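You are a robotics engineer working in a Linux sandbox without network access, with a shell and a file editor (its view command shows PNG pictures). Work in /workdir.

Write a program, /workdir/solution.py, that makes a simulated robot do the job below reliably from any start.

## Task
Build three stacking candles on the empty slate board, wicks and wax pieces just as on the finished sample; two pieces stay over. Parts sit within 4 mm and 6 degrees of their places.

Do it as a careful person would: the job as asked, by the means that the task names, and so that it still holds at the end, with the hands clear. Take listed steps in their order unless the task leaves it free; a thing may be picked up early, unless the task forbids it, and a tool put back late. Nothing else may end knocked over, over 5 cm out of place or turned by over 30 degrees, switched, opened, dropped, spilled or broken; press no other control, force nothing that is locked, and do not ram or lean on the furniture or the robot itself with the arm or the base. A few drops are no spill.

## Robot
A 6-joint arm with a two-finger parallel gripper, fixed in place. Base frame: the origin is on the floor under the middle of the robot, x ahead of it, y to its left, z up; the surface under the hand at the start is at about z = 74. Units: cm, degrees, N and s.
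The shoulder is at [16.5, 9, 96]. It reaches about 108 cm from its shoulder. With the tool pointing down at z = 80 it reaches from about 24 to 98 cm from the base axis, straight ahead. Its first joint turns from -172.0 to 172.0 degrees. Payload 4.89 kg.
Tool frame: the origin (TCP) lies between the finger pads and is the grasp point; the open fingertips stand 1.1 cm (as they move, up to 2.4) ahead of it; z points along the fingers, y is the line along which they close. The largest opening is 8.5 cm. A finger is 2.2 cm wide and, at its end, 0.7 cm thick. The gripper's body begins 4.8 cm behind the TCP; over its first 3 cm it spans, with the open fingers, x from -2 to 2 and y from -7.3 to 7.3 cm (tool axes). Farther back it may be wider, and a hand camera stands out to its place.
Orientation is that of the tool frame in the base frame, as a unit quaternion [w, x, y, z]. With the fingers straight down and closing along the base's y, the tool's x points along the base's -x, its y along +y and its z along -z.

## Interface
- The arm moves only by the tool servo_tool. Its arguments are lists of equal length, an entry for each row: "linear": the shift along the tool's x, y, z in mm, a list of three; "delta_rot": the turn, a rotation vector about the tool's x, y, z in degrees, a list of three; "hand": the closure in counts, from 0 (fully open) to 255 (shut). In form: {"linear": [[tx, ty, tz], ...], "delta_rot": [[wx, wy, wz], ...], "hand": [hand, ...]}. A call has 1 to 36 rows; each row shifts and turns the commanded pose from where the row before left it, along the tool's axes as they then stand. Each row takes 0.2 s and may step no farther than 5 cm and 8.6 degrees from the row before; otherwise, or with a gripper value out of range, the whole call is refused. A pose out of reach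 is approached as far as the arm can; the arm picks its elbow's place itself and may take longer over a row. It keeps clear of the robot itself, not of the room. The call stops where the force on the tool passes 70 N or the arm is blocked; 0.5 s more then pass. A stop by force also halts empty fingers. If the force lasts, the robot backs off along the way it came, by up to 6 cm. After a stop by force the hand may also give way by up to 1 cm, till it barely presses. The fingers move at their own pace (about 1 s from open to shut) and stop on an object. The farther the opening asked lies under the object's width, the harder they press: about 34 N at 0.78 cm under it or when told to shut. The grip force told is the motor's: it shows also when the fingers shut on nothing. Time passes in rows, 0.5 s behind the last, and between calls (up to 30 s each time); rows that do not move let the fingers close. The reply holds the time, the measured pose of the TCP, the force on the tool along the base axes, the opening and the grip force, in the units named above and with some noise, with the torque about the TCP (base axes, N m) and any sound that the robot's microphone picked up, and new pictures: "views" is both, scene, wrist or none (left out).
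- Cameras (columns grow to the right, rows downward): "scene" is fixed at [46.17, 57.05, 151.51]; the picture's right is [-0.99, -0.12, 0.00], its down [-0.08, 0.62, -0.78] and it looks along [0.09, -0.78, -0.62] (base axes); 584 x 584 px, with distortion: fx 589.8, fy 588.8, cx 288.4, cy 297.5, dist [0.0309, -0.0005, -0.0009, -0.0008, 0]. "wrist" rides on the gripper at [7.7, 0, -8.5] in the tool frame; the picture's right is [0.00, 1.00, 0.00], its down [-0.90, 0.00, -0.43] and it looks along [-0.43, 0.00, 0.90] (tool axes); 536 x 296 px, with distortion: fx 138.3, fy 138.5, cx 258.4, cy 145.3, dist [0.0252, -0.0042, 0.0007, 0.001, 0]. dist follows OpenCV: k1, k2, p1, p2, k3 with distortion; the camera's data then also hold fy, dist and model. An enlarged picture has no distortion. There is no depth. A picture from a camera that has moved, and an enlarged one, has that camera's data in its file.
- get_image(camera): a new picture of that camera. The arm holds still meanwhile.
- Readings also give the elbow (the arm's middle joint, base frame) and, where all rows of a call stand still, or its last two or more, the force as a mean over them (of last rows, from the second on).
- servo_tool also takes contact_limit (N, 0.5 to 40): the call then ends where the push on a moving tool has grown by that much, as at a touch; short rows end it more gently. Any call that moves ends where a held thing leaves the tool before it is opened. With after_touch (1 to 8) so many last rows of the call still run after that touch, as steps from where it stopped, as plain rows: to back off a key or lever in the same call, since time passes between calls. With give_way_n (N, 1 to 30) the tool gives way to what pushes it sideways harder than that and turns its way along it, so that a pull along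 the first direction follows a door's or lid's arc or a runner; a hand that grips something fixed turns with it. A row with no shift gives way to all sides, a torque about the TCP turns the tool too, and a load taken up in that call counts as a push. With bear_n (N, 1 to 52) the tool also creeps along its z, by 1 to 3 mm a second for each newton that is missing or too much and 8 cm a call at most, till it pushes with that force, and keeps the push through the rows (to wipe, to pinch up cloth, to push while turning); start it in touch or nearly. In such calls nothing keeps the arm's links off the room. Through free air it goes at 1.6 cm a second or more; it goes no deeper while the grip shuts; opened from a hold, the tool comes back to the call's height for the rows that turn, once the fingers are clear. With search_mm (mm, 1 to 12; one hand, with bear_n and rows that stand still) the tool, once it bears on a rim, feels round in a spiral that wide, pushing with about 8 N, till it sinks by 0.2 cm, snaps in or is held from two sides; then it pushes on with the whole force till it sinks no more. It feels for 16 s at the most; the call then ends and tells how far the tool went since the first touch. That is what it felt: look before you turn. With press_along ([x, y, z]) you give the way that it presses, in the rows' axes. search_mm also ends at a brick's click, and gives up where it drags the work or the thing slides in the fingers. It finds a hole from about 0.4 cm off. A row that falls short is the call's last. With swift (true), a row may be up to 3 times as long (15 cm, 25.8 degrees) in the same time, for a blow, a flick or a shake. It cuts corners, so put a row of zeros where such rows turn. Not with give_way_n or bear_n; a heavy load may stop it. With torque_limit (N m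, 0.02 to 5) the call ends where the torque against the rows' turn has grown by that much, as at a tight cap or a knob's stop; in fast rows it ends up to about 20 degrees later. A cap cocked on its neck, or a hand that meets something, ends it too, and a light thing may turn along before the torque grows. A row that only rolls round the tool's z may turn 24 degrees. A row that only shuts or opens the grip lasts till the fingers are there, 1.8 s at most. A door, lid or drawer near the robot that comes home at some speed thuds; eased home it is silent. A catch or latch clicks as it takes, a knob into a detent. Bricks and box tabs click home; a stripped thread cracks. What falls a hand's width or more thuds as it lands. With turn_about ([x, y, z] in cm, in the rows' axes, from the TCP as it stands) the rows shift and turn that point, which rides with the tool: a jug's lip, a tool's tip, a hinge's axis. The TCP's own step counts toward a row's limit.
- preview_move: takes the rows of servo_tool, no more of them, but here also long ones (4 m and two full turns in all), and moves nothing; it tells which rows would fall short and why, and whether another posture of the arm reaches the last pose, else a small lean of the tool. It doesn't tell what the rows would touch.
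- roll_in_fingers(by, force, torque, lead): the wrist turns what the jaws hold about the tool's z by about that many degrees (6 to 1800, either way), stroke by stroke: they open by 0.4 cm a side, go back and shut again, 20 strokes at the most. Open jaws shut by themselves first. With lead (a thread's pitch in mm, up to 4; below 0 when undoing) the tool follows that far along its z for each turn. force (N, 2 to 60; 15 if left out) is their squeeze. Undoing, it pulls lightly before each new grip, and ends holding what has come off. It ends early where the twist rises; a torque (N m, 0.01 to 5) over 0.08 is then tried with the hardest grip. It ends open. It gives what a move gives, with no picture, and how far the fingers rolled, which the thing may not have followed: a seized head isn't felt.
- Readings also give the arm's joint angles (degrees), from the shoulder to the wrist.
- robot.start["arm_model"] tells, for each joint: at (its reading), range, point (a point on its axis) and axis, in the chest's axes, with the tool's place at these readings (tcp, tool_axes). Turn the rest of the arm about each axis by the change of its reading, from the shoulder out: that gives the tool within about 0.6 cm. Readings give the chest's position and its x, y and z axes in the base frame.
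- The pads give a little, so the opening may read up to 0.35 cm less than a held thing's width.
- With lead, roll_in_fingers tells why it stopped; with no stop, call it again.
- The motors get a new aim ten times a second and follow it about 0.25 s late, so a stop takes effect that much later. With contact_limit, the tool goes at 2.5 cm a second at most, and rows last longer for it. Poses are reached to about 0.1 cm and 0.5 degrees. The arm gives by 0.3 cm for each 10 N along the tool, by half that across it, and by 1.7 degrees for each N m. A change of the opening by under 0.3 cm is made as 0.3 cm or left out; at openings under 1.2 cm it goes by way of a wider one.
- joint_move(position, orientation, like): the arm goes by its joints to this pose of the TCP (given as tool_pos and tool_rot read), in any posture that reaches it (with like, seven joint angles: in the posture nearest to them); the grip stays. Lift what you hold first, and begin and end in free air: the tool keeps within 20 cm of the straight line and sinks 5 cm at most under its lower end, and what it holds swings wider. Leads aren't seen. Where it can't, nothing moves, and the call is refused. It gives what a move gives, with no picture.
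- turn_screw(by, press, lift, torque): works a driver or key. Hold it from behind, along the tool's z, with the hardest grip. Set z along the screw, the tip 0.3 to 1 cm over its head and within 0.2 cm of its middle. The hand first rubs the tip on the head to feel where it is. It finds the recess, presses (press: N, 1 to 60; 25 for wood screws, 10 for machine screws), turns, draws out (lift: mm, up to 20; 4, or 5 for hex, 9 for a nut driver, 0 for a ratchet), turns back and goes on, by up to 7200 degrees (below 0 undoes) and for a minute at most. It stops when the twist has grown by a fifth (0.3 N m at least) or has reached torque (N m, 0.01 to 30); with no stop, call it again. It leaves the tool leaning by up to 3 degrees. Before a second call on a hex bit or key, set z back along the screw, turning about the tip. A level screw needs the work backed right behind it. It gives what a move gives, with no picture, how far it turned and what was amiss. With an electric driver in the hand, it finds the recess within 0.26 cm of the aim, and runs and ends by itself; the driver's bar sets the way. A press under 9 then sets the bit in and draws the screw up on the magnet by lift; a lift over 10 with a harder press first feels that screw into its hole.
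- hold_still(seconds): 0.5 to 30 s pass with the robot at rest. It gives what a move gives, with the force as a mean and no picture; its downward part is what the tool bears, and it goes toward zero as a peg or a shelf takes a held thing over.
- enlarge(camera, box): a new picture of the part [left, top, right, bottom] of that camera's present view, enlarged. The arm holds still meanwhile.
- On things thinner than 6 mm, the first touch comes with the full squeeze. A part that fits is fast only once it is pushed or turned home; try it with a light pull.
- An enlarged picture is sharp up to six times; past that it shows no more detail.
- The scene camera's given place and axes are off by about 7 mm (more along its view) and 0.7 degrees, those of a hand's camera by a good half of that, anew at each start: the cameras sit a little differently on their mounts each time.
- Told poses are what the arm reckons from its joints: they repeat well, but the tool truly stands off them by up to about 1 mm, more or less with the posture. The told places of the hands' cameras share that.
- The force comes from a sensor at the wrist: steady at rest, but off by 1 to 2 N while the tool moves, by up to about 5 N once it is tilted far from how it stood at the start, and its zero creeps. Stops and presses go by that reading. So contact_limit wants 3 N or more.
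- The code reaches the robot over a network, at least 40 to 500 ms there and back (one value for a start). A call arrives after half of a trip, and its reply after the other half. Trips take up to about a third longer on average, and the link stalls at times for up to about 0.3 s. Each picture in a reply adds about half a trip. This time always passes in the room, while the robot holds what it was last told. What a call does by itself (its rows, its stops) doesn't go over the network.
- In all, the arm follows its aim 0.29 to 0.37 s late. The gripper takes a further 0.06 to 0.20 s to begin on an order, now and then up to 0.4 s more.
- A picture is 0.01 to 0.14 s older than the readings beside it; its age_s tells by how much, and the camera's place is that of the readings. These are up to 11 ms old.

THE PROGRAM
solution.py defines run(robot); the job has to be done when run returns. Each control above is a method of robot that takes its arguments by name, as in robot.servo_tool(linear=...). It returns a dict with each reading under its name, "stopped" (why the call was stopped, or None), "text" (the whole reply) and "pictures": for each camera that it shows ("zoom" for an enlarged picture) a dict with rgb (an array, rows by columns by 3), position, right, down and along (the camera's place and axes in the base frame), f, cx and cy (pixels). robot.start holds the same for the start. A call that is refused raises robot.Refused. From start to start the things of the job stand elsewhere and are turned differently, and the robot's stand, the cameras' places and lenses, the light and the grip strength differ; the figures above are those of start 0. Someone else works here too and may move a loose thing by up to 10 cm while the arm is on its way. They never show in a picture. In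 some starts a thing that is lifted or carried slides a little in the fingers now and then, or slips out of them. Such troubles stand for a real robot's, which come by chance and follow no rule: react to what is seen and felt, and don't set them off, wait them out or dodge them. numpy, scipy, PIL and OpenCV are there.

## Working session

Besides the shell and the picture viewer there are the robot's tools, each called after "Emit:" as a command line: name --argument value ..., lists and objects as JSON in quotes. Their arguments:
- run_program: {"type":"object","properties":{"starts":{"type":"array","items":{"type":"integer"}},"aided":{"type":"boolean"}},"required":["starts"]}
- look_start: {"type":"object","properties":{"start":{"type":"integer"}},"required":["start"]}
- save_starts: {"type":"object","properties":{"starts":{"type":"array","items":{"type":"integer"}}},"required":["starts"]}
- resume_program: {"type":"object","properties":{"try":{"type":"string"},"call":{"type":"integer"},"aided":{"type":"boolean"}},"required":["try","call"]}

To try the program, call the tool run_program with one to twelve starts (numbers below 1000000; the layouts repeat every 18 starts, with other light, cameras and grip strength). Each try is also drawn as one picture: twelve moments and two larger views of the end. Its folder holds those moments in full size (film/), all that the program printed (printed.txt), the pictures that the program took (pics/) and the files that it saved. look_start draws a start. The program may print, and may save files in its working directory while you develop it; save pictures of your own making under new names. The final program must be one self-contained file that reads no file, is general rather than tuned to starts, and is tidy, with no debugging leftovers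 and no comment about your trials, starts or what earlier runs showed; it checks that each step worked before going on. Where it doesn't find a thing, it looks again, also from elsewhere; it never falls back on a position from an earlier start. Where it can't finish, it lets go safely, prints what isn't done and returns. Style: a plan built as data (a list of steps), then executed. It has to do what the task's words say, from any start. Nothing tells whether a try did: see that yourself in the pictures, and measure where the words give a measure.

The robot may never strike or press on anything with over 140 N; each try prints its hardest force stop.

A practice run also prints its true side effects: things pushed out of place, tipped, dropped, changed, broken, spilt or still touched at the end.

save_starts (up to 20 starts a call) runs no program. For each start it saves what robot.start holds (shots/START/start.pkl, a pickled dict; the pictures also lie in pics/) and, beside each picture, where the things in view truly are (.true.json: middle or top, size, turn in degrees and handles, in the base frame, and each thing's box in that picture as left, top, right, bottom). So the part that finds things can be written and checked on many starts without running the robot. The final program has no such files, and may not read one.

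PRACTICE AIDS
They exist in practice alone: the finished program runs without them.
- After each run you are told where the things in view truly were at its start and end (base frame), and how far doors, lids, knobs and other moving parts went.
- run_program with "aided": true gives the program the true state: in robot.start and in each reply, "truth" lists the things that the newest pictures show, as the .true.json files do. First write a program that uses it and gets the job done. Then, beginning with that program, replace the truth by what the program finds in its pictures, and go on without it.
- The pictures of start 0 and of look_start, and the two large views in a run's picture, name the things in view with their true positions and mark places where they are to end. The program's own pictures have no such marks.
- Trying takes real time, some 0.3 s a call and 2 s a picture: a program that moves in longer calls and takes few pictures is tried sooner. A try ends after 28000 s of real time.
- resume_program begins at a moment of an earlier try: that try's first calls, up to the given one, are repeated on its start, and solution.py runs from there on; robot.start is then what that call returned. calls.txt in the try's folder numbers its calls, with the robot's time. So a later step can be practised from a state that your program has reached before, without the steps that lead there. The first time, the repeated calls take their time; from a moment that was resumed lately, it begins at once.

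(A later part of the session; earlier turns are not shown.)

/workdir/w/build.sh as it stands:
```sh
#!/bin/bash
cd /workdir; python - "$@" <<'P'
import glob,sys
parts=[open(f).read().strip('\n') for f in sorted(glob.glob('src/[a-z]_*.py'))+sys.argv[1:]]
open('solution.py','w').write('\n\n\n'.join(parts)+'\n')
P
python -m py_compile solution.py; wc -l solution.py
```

```bash
cd /workdir; cat src/i_steps.py src/j_plan.py
```

```text
# ------------------------------------------------------------------------------ steps of the job
# A step may be called again after it has failed, and then goes on from the state that it finds.

def inspect(worker, candle, piece=None):
    """Looks at a candle from two sides and finds how its board and its wick stand.

    Gives close pictures of the piece, which is the one on top.
    """
    scene, upright = worker.scene, candle.upright_wick(worker.scene.board)
    stack = [*candle.pieces, piece] if piece else candle.pieces
    top = max((p.solid.top for p in stack), default=scene.board.place[2])
    covers = [p.points for p in stack]
    boards, wicks, pieces = [], [], []
    for _ in worker.both_sides(upright.at(max(upright.tip[2] - 7, top + 5)), (-4, 0, 9),
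                               worker.facing(scene.board), 40, 30):
        boards.append(worker.snap(scene.board.out(block(BOARD_SIZE)), 0.5).behind(covers))
        wicks.append(worker.snap([upright.at(top - 4 * bool(piece)), upright.tip], 2.5,
                                 candle.wick, *stack))
    board = align(boards, BOARD_EDGES, scene.board, (0.3, 0.3, 0, 0, 0, 1), 0.4)[0]
    if edge_support(boards, BOARD_EDGES, board) < 0.35:
        raise Failed("the board is not where it was")
    if apart(board.out(SOCKETS), scene.board.out(SOCKETS)).max() > 0.17:
        scene.move_stand("board", board)
    foot = candle.upright_wick(scene.board).frame.place
    bare = Stick(upright.length, top - foot[2] + 0.1, upright.length)
    frame = fit_wick(wicks, bare, foot)
    frame = align(wicks, bare, frame, (0.05, 0.05, 0.1, 0.5, 0.5, 0), 0.1)[0]
    if wick_support(wicks, bare, frame) < 0.35:
        raise Failed("the wick does not stand in its socket")
    candle.wick.frame = frame
    return wicks


def wall_gap(scene, board):
    return TABLE_SIZE[1] / 2 - scene.table.into(board.place)[1]


def pull_board(worker, way):
    """Hooks the fingertips behind the board, pulls it about this far, and looks where it is."""
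    scene, arm, heading = worker.scene, worker.arm, worker.facing(worker.scene.board)
    ahead, slack = direction(heading), 1.1
    arm.grip(FULL_OPENING)
    edge = scene.board.place + ahead * (BOARD_SIZE[1] / 2 + 0.6) - UP * SAUCER_RISE
    hook = np.array([FINGER_WIDTH / 2, 0, fingertip(FULL_OPENING) - 1.2])
    poses = np.array([putting(hook, edge, heading, lean) for lean in (25, 30, 35, 40)])
    pose = poses[np.argmax(np.minimum(worker.room().clearance(shifted(poses, UP * 3.5)), 1.5))]
    worker.travel(shifted(pose, UP * 3.5))
    if not arm.feel(pose, TOUCH + 2):
        arm.feel(shifted(pose, -ahead * (way + slack + 0.6)), 40, step=0.25)
    drawn = max((pose - arm.pose)[:3] @ ahead - slack, 0)
    arm.move(shifted(arm.pose, ahead * 0.5), shifted(arm.pose, ahead * 0.5 + UP * 3.5), step=1.0)
    board = Frame(scene.board.place - ahead * drawn, scene.board.axes)
    shots = [arm.snap(board.out(SOCKETS), SAUCER_RADIUS + 2)
             for _ in worker.both_sides(board.place, (1, 0, 13), heading, 20, 35)]
    board = locate(shots, SAUCERS, board, 1.5, 4)
    if edge_support(shots, SAUCERS, board) < 0.6:
        raise Failed("the board is not where it should be")
    scene.board = board


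def draw_board(worker, gap):
    """Draws the board out to this distance from the wall."""
    for _ in range(4):
        way = gap - wall_gap(worker.scene, worker.scene.board)
        if way < 0.45:
            return
        pull_board(worker, way)
    raise Failed("the board is still too near to the wall")


def move_aside(worker, piece, obstacles, patience=2):
    """Moves a piece to a free place, after the pieces in its way, if the fingers can get at it."""
    scene = worker.scene
    if piece not in scene.loose:
        raise Failed("the piece is not to be seen")
    gap, pose = any_grasp(worker, scene.solids([piece]), piece)
    if gap < 0.6 and patience:
        pose = any_grasp(worker, scene.solids(scene.needed), piece)[1]
        for other in scene.needed if pose is not None else ():
            room = Room([other.solid], worker.arm.shoulder, piece.shape.width + GRIP_GAP)
            if other is not piece and room.rising([pose], HOVER)[0] < 0.8:
                move_aside(worker, other, [*obstacles, Solid.post(piece.frame, 10, 1)], patience - 1)
        gap, pose = any_grasp(worker, scene.solids([piece]), piece)
    if pose is not None:
        take_piece(worker, piece, pose)
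        set_down(worker, obstacles)


def take_wick(worker, wick):
    scene, arm = worker.scene, worker.arm
    spot, height = pinch_spot(2 * WICK_RADIUS), scene.rack.place[2] + WICK_GRIP
    axis = np.array([*wick.at(scene.rack.place[2] - 1)[:2], height])
    arm.grip(2 * WICK_RADIUS + GRIP_GAP)
    room = Room(scene.solids([wick]), arm.shoulder, arm.opening)
    near = worker.to_wall + worker.detour
    poses = [putting(spot, axis, heading, WORK_LEANS[0]) for heading in near + span(60, 15)]
    heading = roomiest(room, poses, 2.5, near)[1][3]
    ahead = direction(heading)
    pose = putting(spot, axis + ahead * ((wick.at(height) - axis) @ ahead), heading, WORK_LEANS[0])
    worker.travel(shifted(pose, UP * 2 - ahead * 4.5))
    blocked = arm.feel(pose, TOUCH)
    arm.settle(arm.pose if blocked else pose)
    stretch = Stick(wick.length, RACK_DEPTH + 0.2, RACK_DEPTH + 6)
    shots = [worker.snap([wick.at(height - 3), wick.at(height + 2)], 1.0, wick)]
    seen = align(shots, stretch, wick.frame, (0, 0.15, 0, 1, 0, 0), 0.3, tool_frame([0, 0, 0, heading + 180, 0]).axes)[0]
    if blocked or edge_support(shots, stretch, seen) < 0.35:
        draw_back(worker)
        raise Failed("the wick is not where it was")
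    close_on(worker, wick)
    along = unit(worker.hold.axes[:, 2] * [1, 0, 1])
    worker.hold.axes = turn([0, angle_of(along[[2, 0]]), 0])
    lifted = shifted(pose, UP * (RACK_DEPTH + 0.35))
    arm.move(lifted, shifted(lifted, UP * 0.1 - ahead * 3), step=0.7)


def check_foot(worker, candle, heading):
    """Rests the wick on its saucer to find how it sits in the fingers. Gives the socket's mouth."""
    scene, arm, wick = worker.scene, worker.arm, candle.wick
    mouth, basis = scene.board.out(candle.socket), turn(UP * heading)
    beside = mouth + basis[:, 1] * SAUCER_RADIUS / 2
    worker.travel(upright_pose(worker.hold, beside + UP * 2, heading))
    rests = arm.feel(upright_pose(worker.hold, beside - UP * 1.2, heading), TOUCH - 1, step=0.12)
    shots = [worker.snap([mouth, mouth + UP * 3], SAUCER_RADIUS, wick)]
    arm.move(shifted(arm.pose, UP * 1.5))
    if not is_holding(worker):
        raise Failed("the wick has slipped out of the fingers")
    end = Stick(wick.length, 0, 1.0)
    feet = beside + lattice(span(1.8, 0.06), span(0.3, 0.06), [0.0]) @ basis.T
    foot = align(shots, end, scan(shots, end, [basis], feet, 0.06), (0.1, 0.1, 0, 0, 0, 0), 0.1)[0]
    axis = unit(wick.frame.out(UP * (RACK_DEPTH + WICK_GRIP - GRIP_DEPTH)) - foot.place)
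    frame = Frame(foot.place, turn(np.degrees(np.cross(UP, axis))) @ basis)
    shots = [shots[0].behind([replace(wick, frame=frame).points])]
    board = align(shots, SAUCERS, scene.board, (0.2, 0.2, 0, 0, 0, 0), 0.25)[0]
    if not rests or edge_support(shots, SAUCERS, board) < 0.4:
        raise Failed("the board is not where it was")
    worker.hold = worker.hold.carry(wick.frame.relative(frame))
    return board.out(candle.socket)


def insert_wick(worker, candle):
    """Puts the foot of the wick into its socket, by sight and by touch."""
    scene, arm, near = worker.scene, worker.arm, worker.facing(worker.scene.board) + worker.detour
    room = Room([solid.grown(SAUCER_RADIUS / 2) for solid in scene.solids([candle.wick])],
                arm.shoulder, arm.opening)
    poses = [upright_pose(worker.hold, scene.board.out(candle.socket), heading)
             for heading in near + span(60, 15)]
    heading = roomiest(room, poses, 2, near)[1][3]
    for _ in range(3):
        mouth = check_foot(worker, candle, heading)
        arm.move(upright_pose(worker.hold, mouth + UP * 1.0, heading))
        arm.settle(upright_pose(worker.hold, mouth + UP * 0.5, heading))
        arm.feel(upright_pose(worker.hold, mouth - UP * (SOCKET_DEPTH - 0.1), heading), 8, step=0.12)
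        if arm.tool.out(worker.hold.place)[2] < mouth[2] - 1.0:
            let_go(worker)
            return draw_back(worker)
        arm.move(shifted(arm.pose, UP * 2.0), step=1.0)
    raise Failed("the wick does not go into its socket")


def stand_wick(worker, candle):
    wick = candle.wick
    if worker.attempt and worker.held is not wick:
        with suppress(Failed):
            return inspect(worker, candle)
        found = [seen.frame for seen in wicks_in_rack(worker) if seen.length == wick.length]
        if not found:
            raise Failed("the wick is neither in its socket nor in the rack")
        wick.frame = found[0]
    if worker.held is not wick:
        take_wick(worker, wick)
    insert_wick(worker, candle)
    inspect(worker, candle)


def seat_pose(worker, place, layer, heading):
    """The hand pose, near this heading, that stands the held piece there, turned as its layer is."""
    if layer.shape.period:
        yaw = tool_frame(upright_pose(worker.hold, place, heading)).carry(worker.hold).yaw
        heading += wrap(worker.scene.board.carry(layer.seat).yaw - yaw, layer.shape.period)
    return upright_pose(worker.hold, place, heading)


def seat_piece(worker, layer, heading):
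    """Takes a piece that is on its wick down to its seat, and lets go of it."""
    pose = seat_pose(worker, worker.scene.board.out(layer.seat.place - UP * 0.15), layer, heading)
    for _ in range(3):
        if not is_holding(worker) or lower(worker, pose) < 1.2:
            break
    let_go(worker)
    draw_back(worker)


def slip_on(worker, candle, layer):
    """Brings the piece before the tip of the wick, checks the hold, and threads it."""
    scene, arm, wick = worker.scene, worker.arm, candle.wick
    seat, solids = scene.board.out(layer.seat.place), scene.solids([wick, layer.piece])
    heading = delivery(worker, solids, scene.board, candle, layer, upright_lean(worker.hold))[1][3]
    before = wick.tip + UP * 0.9 - direction(heading) * (layer.shape.radius + 1.8)

    def at(place):
        return seat_pose(worker, place, layer, heading)

    worker.travel(at(before))
    check_hold(worker)
    if has_slid(worker):
        raise Failed("the piece has slid in the fingers")
    arm.move(at(before))
    blocked = arm.feel(at(wick.tip + UP * 0.6), TOUCH + 2)
    engaged = max(wick.tip[2] - 1.3, seat[2] + 1)
    if not blocked:
        arm.settle(at(wick.tip + UP * 0.6))
        blocked = arm.feel(at(wick.at(engaged)), TOUCH, step=0.15)
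    if blocked and is_holding(worker):
        arm.move(at(wick.tip + UP * 0.6), at(before), step=0.7)
        raise Failed("the piece does not go over the tip of the wick")
    if is_holding(worker):
        arm.feel(at(np.array([*seat[:2], max(engaged - 2, seat[2] + 0.7)])), TOUCH + 2)
    seat_piece(worker, layer, heading)


def reseat(worker, layer):
    """Takes hold of a piece that sits off or turned on its wick, and sets it right."""
    scene, arm, piece = worker.scene, worker.arm, layer.piece
    gap, pose = max((best_grasp(worker, scene.solids([piece]), piece, lean, 0.5,
                                worker.facing(scene.board)) for lean in WORK_LEANS[:2]),
                    key=lambda option: min(option[0], 1.0))
    if gap < TIGHTEST:
        raise Failed("the fingers cannot get at the piece")
    arm.grip(piece.shape.width + GRIP_GAP)
    worker.travel(drawn_back(pose))
    if arm.feel(pose, TOUCH + 2):
        draw_back(worker)
        raise Failed("the fingers met something on the way to the piece")
    close_on(worker, piece)
    arm.feel(shifted(pose, UP * 0.5), TOUCH + 2, step=0.2)
    above = worker.scene.board.out(layer.seat.place + UP * 0.5)
    arm.feel(seat_pose(worker, above, layer, pose[3]), TOUCH + 2, step=0.2)
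    seat_piece(worker, layer, pose[3])


def misfit_of(worker, candle, layer):
    """Makes sure that the piece is on its seat. Tells how far it is off, as a share of the limits."""
    piece, shape = layer.piece, layer.shape
    piece.frame = worker.scene.board.carry(layer.seat)
    shots = inspect(worker, candle, piece)
    seat = worker.scene.board.carry(layer.seat)
    frame = locate(shots, shape, seat, 0.5, shape.period / 2)
    layer.placed = edge_support(shots, shape, frame) > 0.4
    if not layer.placed:
        raise Failed("the piece is not on its seat")
    piece.frame = frame
    turned = abs(wrap(frame.yaw - seat.yaw, shape.period)) if shape.period else 0
    return max(apart(frame.place, seat.place) / PLACE_LIMIT, turned / TURN_LIMIT)


def thread(worker, candle, layer):
    scene, piece = worker.scene, layer.piece
    if piece in scene.loose:
        if worker.attempt or not candle.pieces:
            inspect(worker, candle)
        pose = working_grasp(worker, scene, candle, layer)
        if pose is None:
            move_aside(worker, piece, [])
            pose = working_grasp(worker, scene, candle, layer)
        if pose is None:
            raise Failed("there is no room for the hand")
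        take_piece(worker, piece, pose)
        slip_on(worker, candle, layer)
    for allowed in (0.8, 1.0):
        if misfit_of(worker, candle, layer) < allowed:
            return
        reseat(worker, layer)
    raise Failed("the piece does not sit right")
# ------------------------------------------------------------------------------------ the plan

MAX_DRAW = 4.2


@dataclass
class Step:
    title: str
    action: Callable
    arguments: tuple = ()


SURVEY = [Step("find the boards and the rack", find_stands),
          Step("find the wicks", find_wicks),
          Step("find the wax pieces", find_pieces),
          Step("read the sample", read_sample)]


def working_place(worker):
    """The nearest place for the board at which every piece passes the window sill on its way."""
    scene, ahead = worker.scene, direction(worker.facing(worker.scene.board))
    walls = [solid.grown(0.55) for solid in scene.room()[1:]]
    for way in (0, *np.linspace(1.2, MAX_DRAW, 6)):
        board = Frame(scene.board.place - ahead * way, scene.board.axes)
        if all(delivery(worker, walls, board, candle, layer, WORK_LEANS[0])[0] > 0.55
               for candle in scene.candles for layer in candle.layers):
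            break
    return board


def foreseen(scene, board, stood):
    """The scene once the board is in that place and the wicks of these candles stand on it."""
    candles = [replace(c, wick=c.upright_wick(board)) if c in stood else c for c in scene.candles]
    return replace(scene, board=board, candles=candles, loose=list(scene.loose),
                   wicks=[candle.wick for candle in candles])


def cramped_pieces(worker, board):
    """The pieces that, when their turn comes, could not be taken in a way fit for threading."""
    scene, cramped = foreseen(worker.scene, board, worker.scene.candles), []
    for candle in scene.candles:
        for layer in candle.layers:
            if working_grasp(worker, scene, candle, layer) is None:
                cramped.append(layer.piece)
            scene.loose.remove(layer.piece)
            scene.loose.append(replace(layer.piece, frame=board.carry(layer.seat)))
    return cramped


def plan_job(worker):
    """First the wicks, then the pieces. A cramped piece is moved while the wicks hinder least."""
    scene, board = worker.scene, working_place(worker)
    order = sorted(scene.candles, key=lambda candle: scene.table.into(candle.wick.frame.place)[1])
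    stages = [foreseen(scene, board, order[:k]).solids(scene.needed) for k in range(len(order) + 1)]
    finished = Solid(board.carry(Frame(-UP * BOARD_SIZE[2])), (*BOARD_SIZE[:2], max(WICK_LENGTHS)))
    in_the_way = [piece for piece in scene.needed if finished.distance(piece.middle) < 3.5]

    def clearing(piece):
        return Step(f"move a {piece.shape.name} aside", move_aside, (piece, [finished]))

    groups = [[*map(clearing, in_the_way),
               Step("draw the board out from the sill", draw_board, (wall_gap(scene, board),))],
              *[[Step(f"stand the wick of candle {c.number}", stand_wick, (c,))] for c in order]]
    for piece in cramped_pieces(worker, board):
        if piece not in in_the_way:
            gaps = [min(any_grasp(worker, solids, piece)[0], 0.8) for solids in stages]
            groups[np.argmax(gaps)].append(clearing(piece))
    groups += [[Step(f"put the {layer.shape.name}, piece {k}, on candle {candle.number}", thread,
                     (candle, layer)) for k, layer in enumerate(candle.layers, 1)]
               for candle in scene.candles]
    return list(itertools.chain(*groups))


def free_hand(worker):
    """Sets down a piece that is still in the hand."""
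    worker.arm.pause()
    if not is_holding(worker):
        worker.held = None
    if isinstance(worker.held, Piece):
        set_down(worker)


def recover(worker):
    """Looks over the table anew after a failure."""
    free_hand(worker)
    if worker.scene.loose:
        find_pieces(worker)


def execute(worker, steps):
    """Carries out the steps, and gives those that are left when one fails for good."""
    for done, step in enumerate(steps):
        for worker.attempt in range(len(DETOURS)):
            try:
                if worker.attempt:
                    recover(worker)
                step.action(worker, *step.arguments)
                break
            except (Failed, worker.arm.robot.Refused) as trouble:
                print(f"Trouble with '{step.title}': {trouble}.")
        else:
            return steps[done:]
    return []


def withdraw(worker):
    """Leaves the hand empty, and clear of the work."""
    worker.attempt = 0
    with suppress(Failed, worker.arm.robot.Refused):
        free_hand(worker)
    with suppress(Failed, worker.arm.robot.Refused):
        worker.face(worker.scene.table.place, (1.5, 0, 36), worker.to_wall, 0)


def run(robot):
    worker = Worker(robot)
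    left = execute(worker, SURVEY) or execute(worker, plan_job(worker))
    withdraw(worker)
    print("\n".join(f"Not done: {step.title}." for step in left) or "The three candles are built.")
```

```bash
cd /workdir; awk 'length>100{print FILENAME": "FNR": "length}' src/*.py | wc -l; awk 'length>105{print FILENAME": "FNR": "length}' src/*.py; cat w/rec.py; cat w/load.py; cat w/ed.py; ls runs | tail -15
```

```text
34
src/f_look.py: 155: 106
src/i_steps.py: 105: 121
import pickle, os, time, traceback, sys
np.set_printoptions(precision=2,suppress=True,linewidth=200)
_snap=Arm.snap; _log=[]; _notes=[]; _W=[]; TAG=['']; _calls=[0]
def _note(*a):
    _notes.append(' '.join(str(x) for x in a)); open('notes.txt','a').write(_notes[-1]+'\n')
def _names(n=2):
    f=sys._getframe(n); names=[]
    while f and len(names)<6:
        if f.f_code.co_name[0] not in '<_': names.append(f.f_code.co_name)
        f=f.f_back
    return names
def _F(f): return None if f is None else (f.place.copy(),f.axes.copy())
def _state(w):
    sc=w.scene
    return dict(table=_F(sc.table),board=_F(sc.board),sample=_F(sc.sample),rack=_F(sc.rack),wicks=[(x.length,_F(x.frame)) for x in sc.wicks],
      pieces=[(p.shape.name,p.colour,_F(p.frame),p in sc.loose) for p in (sc.kit or sc.loose)],hold=_F(w.hold) if w.held else None,
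      held=None if not w.held else (sc.kit.index(w.held) if w.held in sc.kit else w.held.length),mount=w.arm.mount.copy(),shoulder=w.arm.shoulder,
      candles=[(c.wick.length,[(sc.kit.index(l.piece),_F(l.seat),l.placed) for l in c.layers]) for c in sc.candles])
class _Robot:
    def __init__(s,r): s.r=r; s.start=r.start; s.Refused=r.Refused; s.last=None
    def __getattr__(s,n):
        def f(**k):
            _calls[0]+=1; s.last=getattr(s.r,n)(**k); r=s.last
            if r.get('stopped') or r.get('sound') or 'thud' in r.get('text',''): _note('  #%d'%_calls[0],_names()[:4],'STOP',str(r.get('stopped'))[:110],r.get('tool_pos'),r.get('ft_force'),r.get('width'),[l for l in r['text'].split('\n') if 'thud' in l or 'sound' in l])
            return r
        return f
def _rec(self,target,radius):
    shot=_snap(self,target,radius); r=self.robot.last
    _log.append(dict(n=len(_log),call=_calls[0],tag=TAG[0],by=_names(),jpg=cv2.imencode('.png',r['pictures']['zoom']['rgb'])[1],cam=_F(shot.camera),focal=shot.focal,centre=shot.centre,hidden=np.packbits(shot.hidden,axis=None),tool=_F(self.tool),opening=self.opening,target=np.array(target),radius=radius,truth=r.get('truth'),clock=self.reading['clock'],state=_state(_W[0])))
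    pickle.dump(_log[-1],open('log.pkl','ab')); _log[-1]=None
    return shot
Arm.snap=_rec
_init=Worker.__init__
def _i(self,robot): _W.append(self); _init(self,_Robot(robot))
Worker.__init__=_i
def _wrap(name,show):
    g=globals()[name]
    def f(*a,**k):
        r=g(*a,**k); by=_names()
        t=show(by,r,*a,**k)
        if t is not None: _note('   ',name,by[0],'pic',len(_log)-1,t)
        return r
    globals()[name]=f
_QUIET=('fitted','identify','find_wicks','wick_support','wicks_in_rack','track_stands','locate','fit_wick')
_wrap('edge_support',lambda by,r,*a: None if by[0] in _QUIET else '%s %.2f'%(getattr(a[1],'name',type(a[1]).__name__),r))
def _d(f,g): return '%s rot %s'%(g.place-f.place,Rotation.from_matrix(g.axes@f.axes.T).as_rotvec(degrees=True).round(1))
_wrap('align',lambda by,r,sh,m,f,*a,**k: None if by[0] in _QUIET else '%s %s'%(getattr(m,'name',type(m).__name__),_d(f,r[0])))
_wrap('locate',lambda by,r,sh,m,f,*a,**k: None if 'identify' in by or 'track_stands' in by else '%s %s'%(getattr(m,'name',type(m).__name__),_d(f,r)))
_wrap('lower',lambda by,r,*a,**k:'short %.2f'%r)
_wrap('close_on',lambda by,r,w,t:'width %.2f pose %s'%(w.arm.opening,w.arm.pose))
_wrap('misfit_of',lambda by,r,*a:'%.2f'%r)
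_ch=check_hold
def check_hold(w):
    f=w.arm.tool.carry(w.hold); _ch(w); g=w.held.frame; h=UP*w.held.shape.height/2
    _note('    check_hold pic',len(_log)-1,w.held.shape.name,(g.out(h)-f.out(h))@turn(UP*w.arm.pose[3]),'lean %.1f'%upright_lean(w.hold))
_execute=execute
def execute(worker,steps):
    def tag(step):
        def act(w,*a):
            TAG[0]=step.title; _note('#%d'%_calls[0],'t=%.0f'%w.arm.reading['clock'],step.title,'(attempt %d)'%w.attempt if w.attempt else '')
            try: step.action(w,*a)
            except Failed as e: _note('  FAILED',e,[f.name for f in traceback.extract_tb(e.__traceback__)][1:]); raise
        return replace(step,action=act)
    return _execute(worker,[tag(s) for s in steps])
_wrap('wick_support',lambda by,r,*a: None if 'wicks_in_rack' in by else '%.2f'%r)
_cf=check_foot
def check_foot(w,c,h):
    f=w.hold; r=_cf(w,c,h); t=w.arm.tool
    _note('    check_foot pic',len(_log)-1,(t.out(w.hold.place)-t.out(f.place))@turn(UP*h),'lean %.1f'%upright_lean(w.hold)); return r
import glob,pickle,json,sys,time
import numpy as np
np.set_printoptions(precision=2,suppress=True,linewidth=200)
for _f in sorted(glob.glob('/workdir/src/[a-y]_*.py')):
    exec(compile(open(_f).read(),_f,'exec'),globals())
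def truth(s):
    return {t['name']:t for t in json.load(open(f'/workdir/shots/{s}/pics/000_scene.true.json'))['things']}
def start(s): return pickle.load(open(f'/workdir/shots/{s}/start.pkl','rb'))
class _R: pass
def rawshot(f,s=10):
    d=pickle.load(open(f,'rb')); r=_R(); r.start=start(s); A=Arm(r); A.reading=d['arm']
    s=Shot.of(d['pictures']['zoom']); s.camera.place=A.tool.place+s.camera.axes@A.lens.axes.T@A.lens.place
    return s.behind_spheres(carried(A.tool,finger_spheres(A.opening)))
def draw(shot,items=(),scale=1,text=''):
    im=shot.rgb.copy(); im[shot.hidden>0]+=[0,25,25]; im=cv2.resize(im.clip(0,255).astype('u1'),None,fx=scale,fy=scale,interpolation=cv2.INTER_CUBIC)
    for m,f in items:
        pts,_=visible_edges(shot,m,f,150); px=shot.project(f.out(pts))
        for q,ok in zip(px,shot.shows(px)):
            if ok: cv2.circle(im,tuple(int(v) for v in np.rint(((q+.5)*scale-.5)*16)),12,(0,255,255),-1,cv2.LINE_AA,4)
    cv2.putText(im,text,(5,16),0,.5,(255,255,255),3); cv2.putText(im,text,(5,16),0,.5,(0,0,0),1)
    return im
def sheet(ims,cols=3,f='/workdir/w/a.png'):
    h=max(i.shape[0] for i in ims); w=max(i.shape[1] for i in ims); o=np.zeros((h*((len(ims)+cols-1)//cols),w*cols,3),'u1')
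    for k,i in enumerate(ims): o[k//cols*h:k//cols*h+i.shape[0],k%cols*w:k%cols*w+i.shape[1]]=i
    cv2.imwrite(f,o[...,::-1])
def topim(v,pts=(),scale=3):
    im=np.clip(150*np.exp(v.colour)*v.known[...,None],0,255).astype('u1').transpose(1,0,2)[::-1]; im=cv2.resize(im,None,fx=scale,fy=scale,interpolation=cv2.INTER_NEAREST)
    for p in pts:
        q=v.frame.into(p); cv2.circle(im,(int(im.shape[1]/2+q[0]/v.cell*scale),int(im.shape[0]/2-q[1]/v.cell*scale)),3,(0,0,0),-1)
    return im
def log(d):
    d=glob.glob(f'/workdir/runs/{d}')[0]; f=open(d+'/log.pkl','rb'); out=[]
    while True:
        try: out.append(pickle.load(f))
        except EOFError: return out
def shot_of(e):
    rgb=cv2.imdecode(e['jpg'],1); _r=cv2.GaussianBlur(rgb.astype(np.float32),(0,0),.7)
    return Shot(_r,tones_of(_r),Frame(*e['cam']),e['focal'],e['centre'],np.unpackbits(e['hidden'])[:rgb.shape[0]*rgb.shape[1]].reshape(rgb.shape[:2]))
def scene_at(e):
    S=e['state']; F=lambda x: x and Frame(*x)
    sc=Scene(F(S['table']),F(S['board']),F(S['sample']),F(S['rack']),[Wick(l,F(f)) for l,f in S['wicks']])
    sc.kit=[Piece(SHAPES[n],c,F(f)) for n,c,f,_ in S['pieces']]; sc.loose=[p for p,x in zip(sc.kit,S['pieces']) if x[3]]
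    sc.candles=[Candle(k+1,[w for w in sc.wicks if w.length==l][0],[Layer(sc.kit[i].shape,sc.kit[i].colour,F(f),sc.kit[i],pl) for i,f,pl in ls]) for k,(l,ls) in enumerate(S['candles'])]
    return sc
def worker_at(e):
    w=Worker.__new__(Worker); w.scene=scene_at(e); w.attempt=0; w.held=None; w.hold=None; w.arm=_R(); w.arm.shoulder=e['state']['shoulder']; w.arm.opening=e['opening']; return w
def tr(e): return {t['name']:t for t in (e['truth'] or [])}
def sub(f,a,b,n=1):
    f='/workdir/src/'+f; s=open(f).read(); assert a in s,(f,a); open(f,'w').write(s.replace(a,b,n))
def cut(f,a,b,new):
    f='/workdir/src/'+f; s=open(f).read(); i=s.index(a); j=s.index(b,i) if b else len(s); open(f,'w').write(s[:i]+new+s[j:])
019_start15
019_start16
019_start17
019_start7
020_start10
020_start7
021_start3006
021_start3007
021_start3008
021_start3009
021_start3010
021_start3011
021_start3012
021_start3013
021_start3014
```

```bash
cd /workdir; cat w/e9.py; cat w/stats.py; cat w/kin.py | head -120
```

```text
exec(open('/workdir/w/ed.py').read())
# --- shapes that can lie on their sides
sub('b_bodies.py','''    """A wax piece: rings (radius, height) around a hole, with the origin under its middle."""

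    def __init__(self, name, profile, sides=0, rib_depth=0.0, creases=(0, 1, 2, 3)):
        self.name, self.profile, self.sides, self.creases = name, profile, sides, creases
''','''    """A wax piece: rings (radius, height) around a hole, with the origin under its middle.

    tilts are the angles from upright at which it can come to rest when it falls over.
    """

    def __init__(self, name, profile, sides=0, rib_depth=0.0, creases=(0, 1, 2, 3), tilts=()):
        self.name, self.profile, self.sides = name, profile, sides
        self.creases, self.tilts = creases, tilts
''')
cut('b_bodies.py','    Shape("drum"','@dataclass\nclass Stacked','''    Shape("drum", chamfered(2.1, 2.8), sides=12, rib_depth=0.15, tilts=[90]),
    Shape("cube", chamfered(2.45, 3.4, 0.15), sides=4, tilts=[90]),
    Shape("cone", [(2.1, 0), (2.2, EDGE_CHAMFER), (2.2, 1.1), (0.8, 3.6)],
          creases=(0, -1), tilts=[119]),
    Shape("ball", [(2.2 * np.cos(a), 1.9 + 2.2 * np.sin(a))
                   for a in np.linspace(-1, 1, 15) * np.arcsin(1.9 / 2.2)],
          creases=(0, -1), tilts=[45, 60, 75, 90]))}


class Resting:
    """A piece that rests at this tilt, with the origin on the ground under its middle."""

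    def __init__(self, shape, tilt):
        self.shape, self.swing = shape, 180 if tilt else shape.period / 2
        axes = turn([0, tilt, 0]) @ turn(UP * shape.period / 2)
        middle, lowest = axes[0, 2] * shape.height / 2, (shape.rings @ axes[2]).min()
        self.frame = Frame(np.array([-middle, 0, -lowest]), axes)

    def edges(self, eye):
        return self.frame.out(self.shape.edges(self.frame.into(eye)))


''')
cut('f_look.py','def identify(','def recognize(','''def identify(shots, places, models):
    """The piece that these pictures show, as one of these models and near one of these places."""
    fits = [(model, locate(shots, model, Frame(place), 2.0, model.swing))
            for model, place in itertools.product(models, places)]
    support, shape, frame = max(((edge_support(shots, model, frame), model.shape,
                                  frame.carry(model.frame)) for model, frame in fits),
                                key=lambda fit: fit[0])
    if support > 0.36 and (frame.tilt > 30 or shows_hole(shots, shape, frame)):
        return Piece(shape, colour_of(shots, shape, frame), frame)
    return None


''')
cut('f_look.py','def recognize(','def fit_wick(','''def look_for_pieces(worker, wide, covers, models):
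    """Looks closely, from two sides, wherever the wide pictures show something round and new."""
    scene = worker.scene
    places = spot_pieces([shot.behind(covers) for shot in wide], scene.table)
    doubtful = [piece for piece in scene.loose if apart(places, piece.middle).min(initial=9) > 1.2]
    scene.loose = [piece for piece in scene.loose if piece not in doubtful]
    places = [place for place in [*places, *[piece.middle for piece in doubtful]]
              if all(apart(place, piece.middle) > 2 for piece in scene.loose)]
    shots = [[] for _ in places]
    for along in stations(worker) if places else ():
        for place, views in zip(places, shots):
            if abs(np.clip(scene.table.into(place)[0], -43, 43) - along) < 22.1:
                views.append(worker.arm.snap([*place[:2], TABLE_Z + 2], 4.5).behind(covers))
    for place, views in zip(places, shots):
        on_board = within(*scene.board.into(place)[:2], BOARD_SIZE)
        seen = identify(views, [*place[:2], scene.board.place[2] if on_board else TABLE_Z], models)
        if seen and all(apart(seen.middle, piece.middle) > 3 for piece in scene.loose):
            yield seen


def find_pieces(worker):
    scene, wide = worker.scene, overview(worker)
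    track_stands(scene, wide)
    stands = [solid.corners() for solid in scene.stands()]
    upright = [Resting(shape, 0) for shape in SHAPES.values()]
    for seen in look_for_pieces(worker, wide, stands, upright):
        scene.loose.append(seen)


''')
import re,glob,sys,collections
import numpy as np
S=collections.defaultdict(list)
for f in sorted(sum((glob.glob('/workdir/runs/%s/notes.txt'%p) for p in sys.argv[1:]),[])):
    prev=None
    for l in open(f):
        m=re.match(r'\s+edge_support (\w+) pic (\d+) (\w+) ([\d.]+)',l) or re.match(r'\s+wick_support (\w+) pic (\d+)() ([\d.]+)',l)
        if m:
            key=m.group(1)+':'+('piece' if m.group(3).islower() else m.group(3) or 'wick')
            if key=='take_piece:piece': key+=' 2' if prev==key+' 1' else ' 1'
            prev=key; S[key].append((float(m.group(4)),m.group(3),f.split('/')[3],m.group(2)))
        elif 'FAILED' in l: prev=None
for k,v in S.items():
    v.sort(); print(k,len(v),'median %.2f'%v[len(v)//2][0],' '.join('%.2f/%s/%s/%s'%(a,b[:4],c[9:],d) for a,b,c,d in v[:7]))
"""Kinematic dry run of the whole plan on random layouts (vision is stubbed)."""
exec(open('/workdir/w/load.py').read())
import traceback, io, contextlib
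LAY=pickle.load(open('/workdir/w/layouts.pkl','rb'))
def layout(seed):
    r=np.random.default_rng(seed); sc=scene_at(LAY[0]); sh=LAY[0]['state']['shoulder']
    if seed<18: return scene_at(LAY[seed]),sh,hand_pose(start(seed)['tool_pos'],0,0)
    R=turn(UP*-135); T=Frame(sh-R@[r.uniform(-6,16),r.uniform(-77,-56),22],R); old=sc.rack
    sc.table=T
    mk=lambda x,y,yaw,z: Frame.level([*T.out([x,y,0])[:2],z],T.yaw+yaw)
    sc.board=mk(r.uniform(-2.5,2.7),r.choice([r.uniform(-2,3),r.uniform(3,10.5)],p=[.7,.3]),r.normal(0,3)+180*(r.random()<.17),sc.board.place[2])
    sc.sample=mk(r.uniform(30,39),r.uniform(6.5,12.5),r.normal(0,4),sc.sample.place[2])
    sc.rack=mk(r.uniform(-22.6,-18.6),r.uniform(-7.6,5.1),90+r.normal(0,6),old.place[2])
    for w in sc.wicks: w.frame=sc.rack.carry(old.relative(w.frame))
    need=sc.needed; spare=[p for p in sc.kit if p not in need]; done=[]
    for p,xy in zip(spare,[(-29.7,-3.7),(-0.7,-12.7)]): p.frame=mk(*xy,0,74); done.append(p)
    for p in need:
        while True:
            f=mk(r.uniform(-50,-5 if p.shape.name=='cube' and seed>=140 else 47),r.uniform(-17.5,14.7),r.uniform(0,360),74)
            if all(apart(f.place,q.frame.place)>6.4 for q in done) and all(s.distance(f.place+UP)>4 for s in sc.stands()) and apart(f.place,sh)<92: break
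        p.frame=f; done.append(p)
    return sc,sh,hand_pose(T.out([r.uniform(-35,35)*(1 if seed<238 else .8),r.uniform(-34,-11),r.uniform(25,36)]),0,0)
class Dummy:
    def __init__(s,p): s.camera=Frame(p)
    def behind(s,c): return s
    def corrected(s,m): return s
class KArm(Arm):
    def __init__(s,w,sh,pose): s.w=w; s.shoulder=sh; s._pose=pose; s._open=8.5; s.mount=np.zeros(7); s.robot=_R(); s.robot.Refused=KeyError; s.worst=(9,''); s.rows=0
    tool=property(lambda s: tool_frame(s._pose)); pose=property(lambda s:s._pose.copy()); opening=property(lambda s:s._open)
    swing=property(lambda s: arm_spheres([s.tool],s.shoulder)[2][0])
    def follow(s,poses,**o):
        poses=np.array(poses); s.rows+=len(poses); w=s.w
        if s.check:
            by=[f.name for f in traceback.extract_stack()][-6:-1]
            sol=[x for x in w.scene.solids([w.held])]
            if 'draw_board' in by and 'travel' not in by: sol=w.scene.room()[1:]
            g=Room(sol,s.shoulder,s._open).clearance(poses).min()
            if 'take_wick' in by and 'travel' not in by or 'draw_back' in by: g=max(g,0) if g>-0.7 else g
            if g<s.worst[0]: s.worst=(round(float(g),2),TAG[0],by[-4:])
        s._pose=poses[-1].copy()
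        if sys._getframe(2).f_code.co_name=='check_foot' and o: s._pose[2]+=1.2; return 'touch'
    def grip(s,o):
        f=sys._getframe(1); s._open=width_of(f.f_locals['thing']) if f.f_code.co_name=='close_on' else min(o,8.5)
    def pause(s): pass
    def snap(s,p,m): return Dummy(s.tool.out([7.7,0,-8.5]))
TAG=['']
locate=lambda sh,m,f,*a:f
align=lambda sh,m,f,*a,**k:(f,np.zeros(7))
edge_support=lambda *a:1.0
scan=lambda sh,m,t,p,s:Frame(p.mean(axis=0),t[0])
fit_wick=lambda sh,m,foot:Frame(foot)
find_pieces=lambda w:list(stations(w))
def dry(seed):
    sc,sh,pose=layout(seed); w=Worker.__new__(Worker); w.scene=Scene(sc.table); w.attempt=0; w.held=w.hold=None; w.arm=KArm(w,sh,pose); w.arm.check=False
    def first(w):
        w.scene=Scene(sc.table); overview(w); w.scene=replace(sc,loose=[],candles=[]); w.arm.check=True; calibrate(w)
    def wicks(w): wicks_in_rack(w)
    def pieces(w): find_pieces(w); w.scene=sc
    def sample(w):
        list(view_sample(w))
        for c in sc.candles: read_turns(w,c.layers)
    def tag(s):
        def act(w,*a): TAG[0]=s.title; s.action(w,*a)
        return replace(s,action=act)
    out=io.StringIO(); t=time.process_time(); plan=[]
    with contextlib.redirect_stdout(out):
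        left=execute(w,[tag(Step(f.__name__,f)) for f in (first,wicks,pieces,sample)])
        if not left: plan=plan_job(w); left=execute(w,[tag(s) for s in plan])
        withdraw(w)
    msg=out.getvalue().strip().split('\n')
    print(seed,'FAIL' if left else 'ok',' '.join(s.title.split()[2][:3] for s in plan[:-14]),'drawn %.1f'%apart(sc.board.place,layout(seed)[0].board.place),'worst',w.arm.worst if w.arm.worst[0]<0.05 else w.arm.worst[0],'cpu %.0f'%(time.process_time()-t),len(msg) if msg[0] else '',msg[0] if not left else msg[-1],flush=True)
    return w
if __name__=='__main__' and len(sys.argv)>1:
    for seed in eval(sys.argv[1]): dry(seed)
```

```bash
cd /workdir; w/build.sh w/rec.py; df -h /workdir | tail -1; du -sh runs
```

```text
2081 solution.py
/dev/vda        252G  5.6G   76G   7% /
3.9G	runs
```

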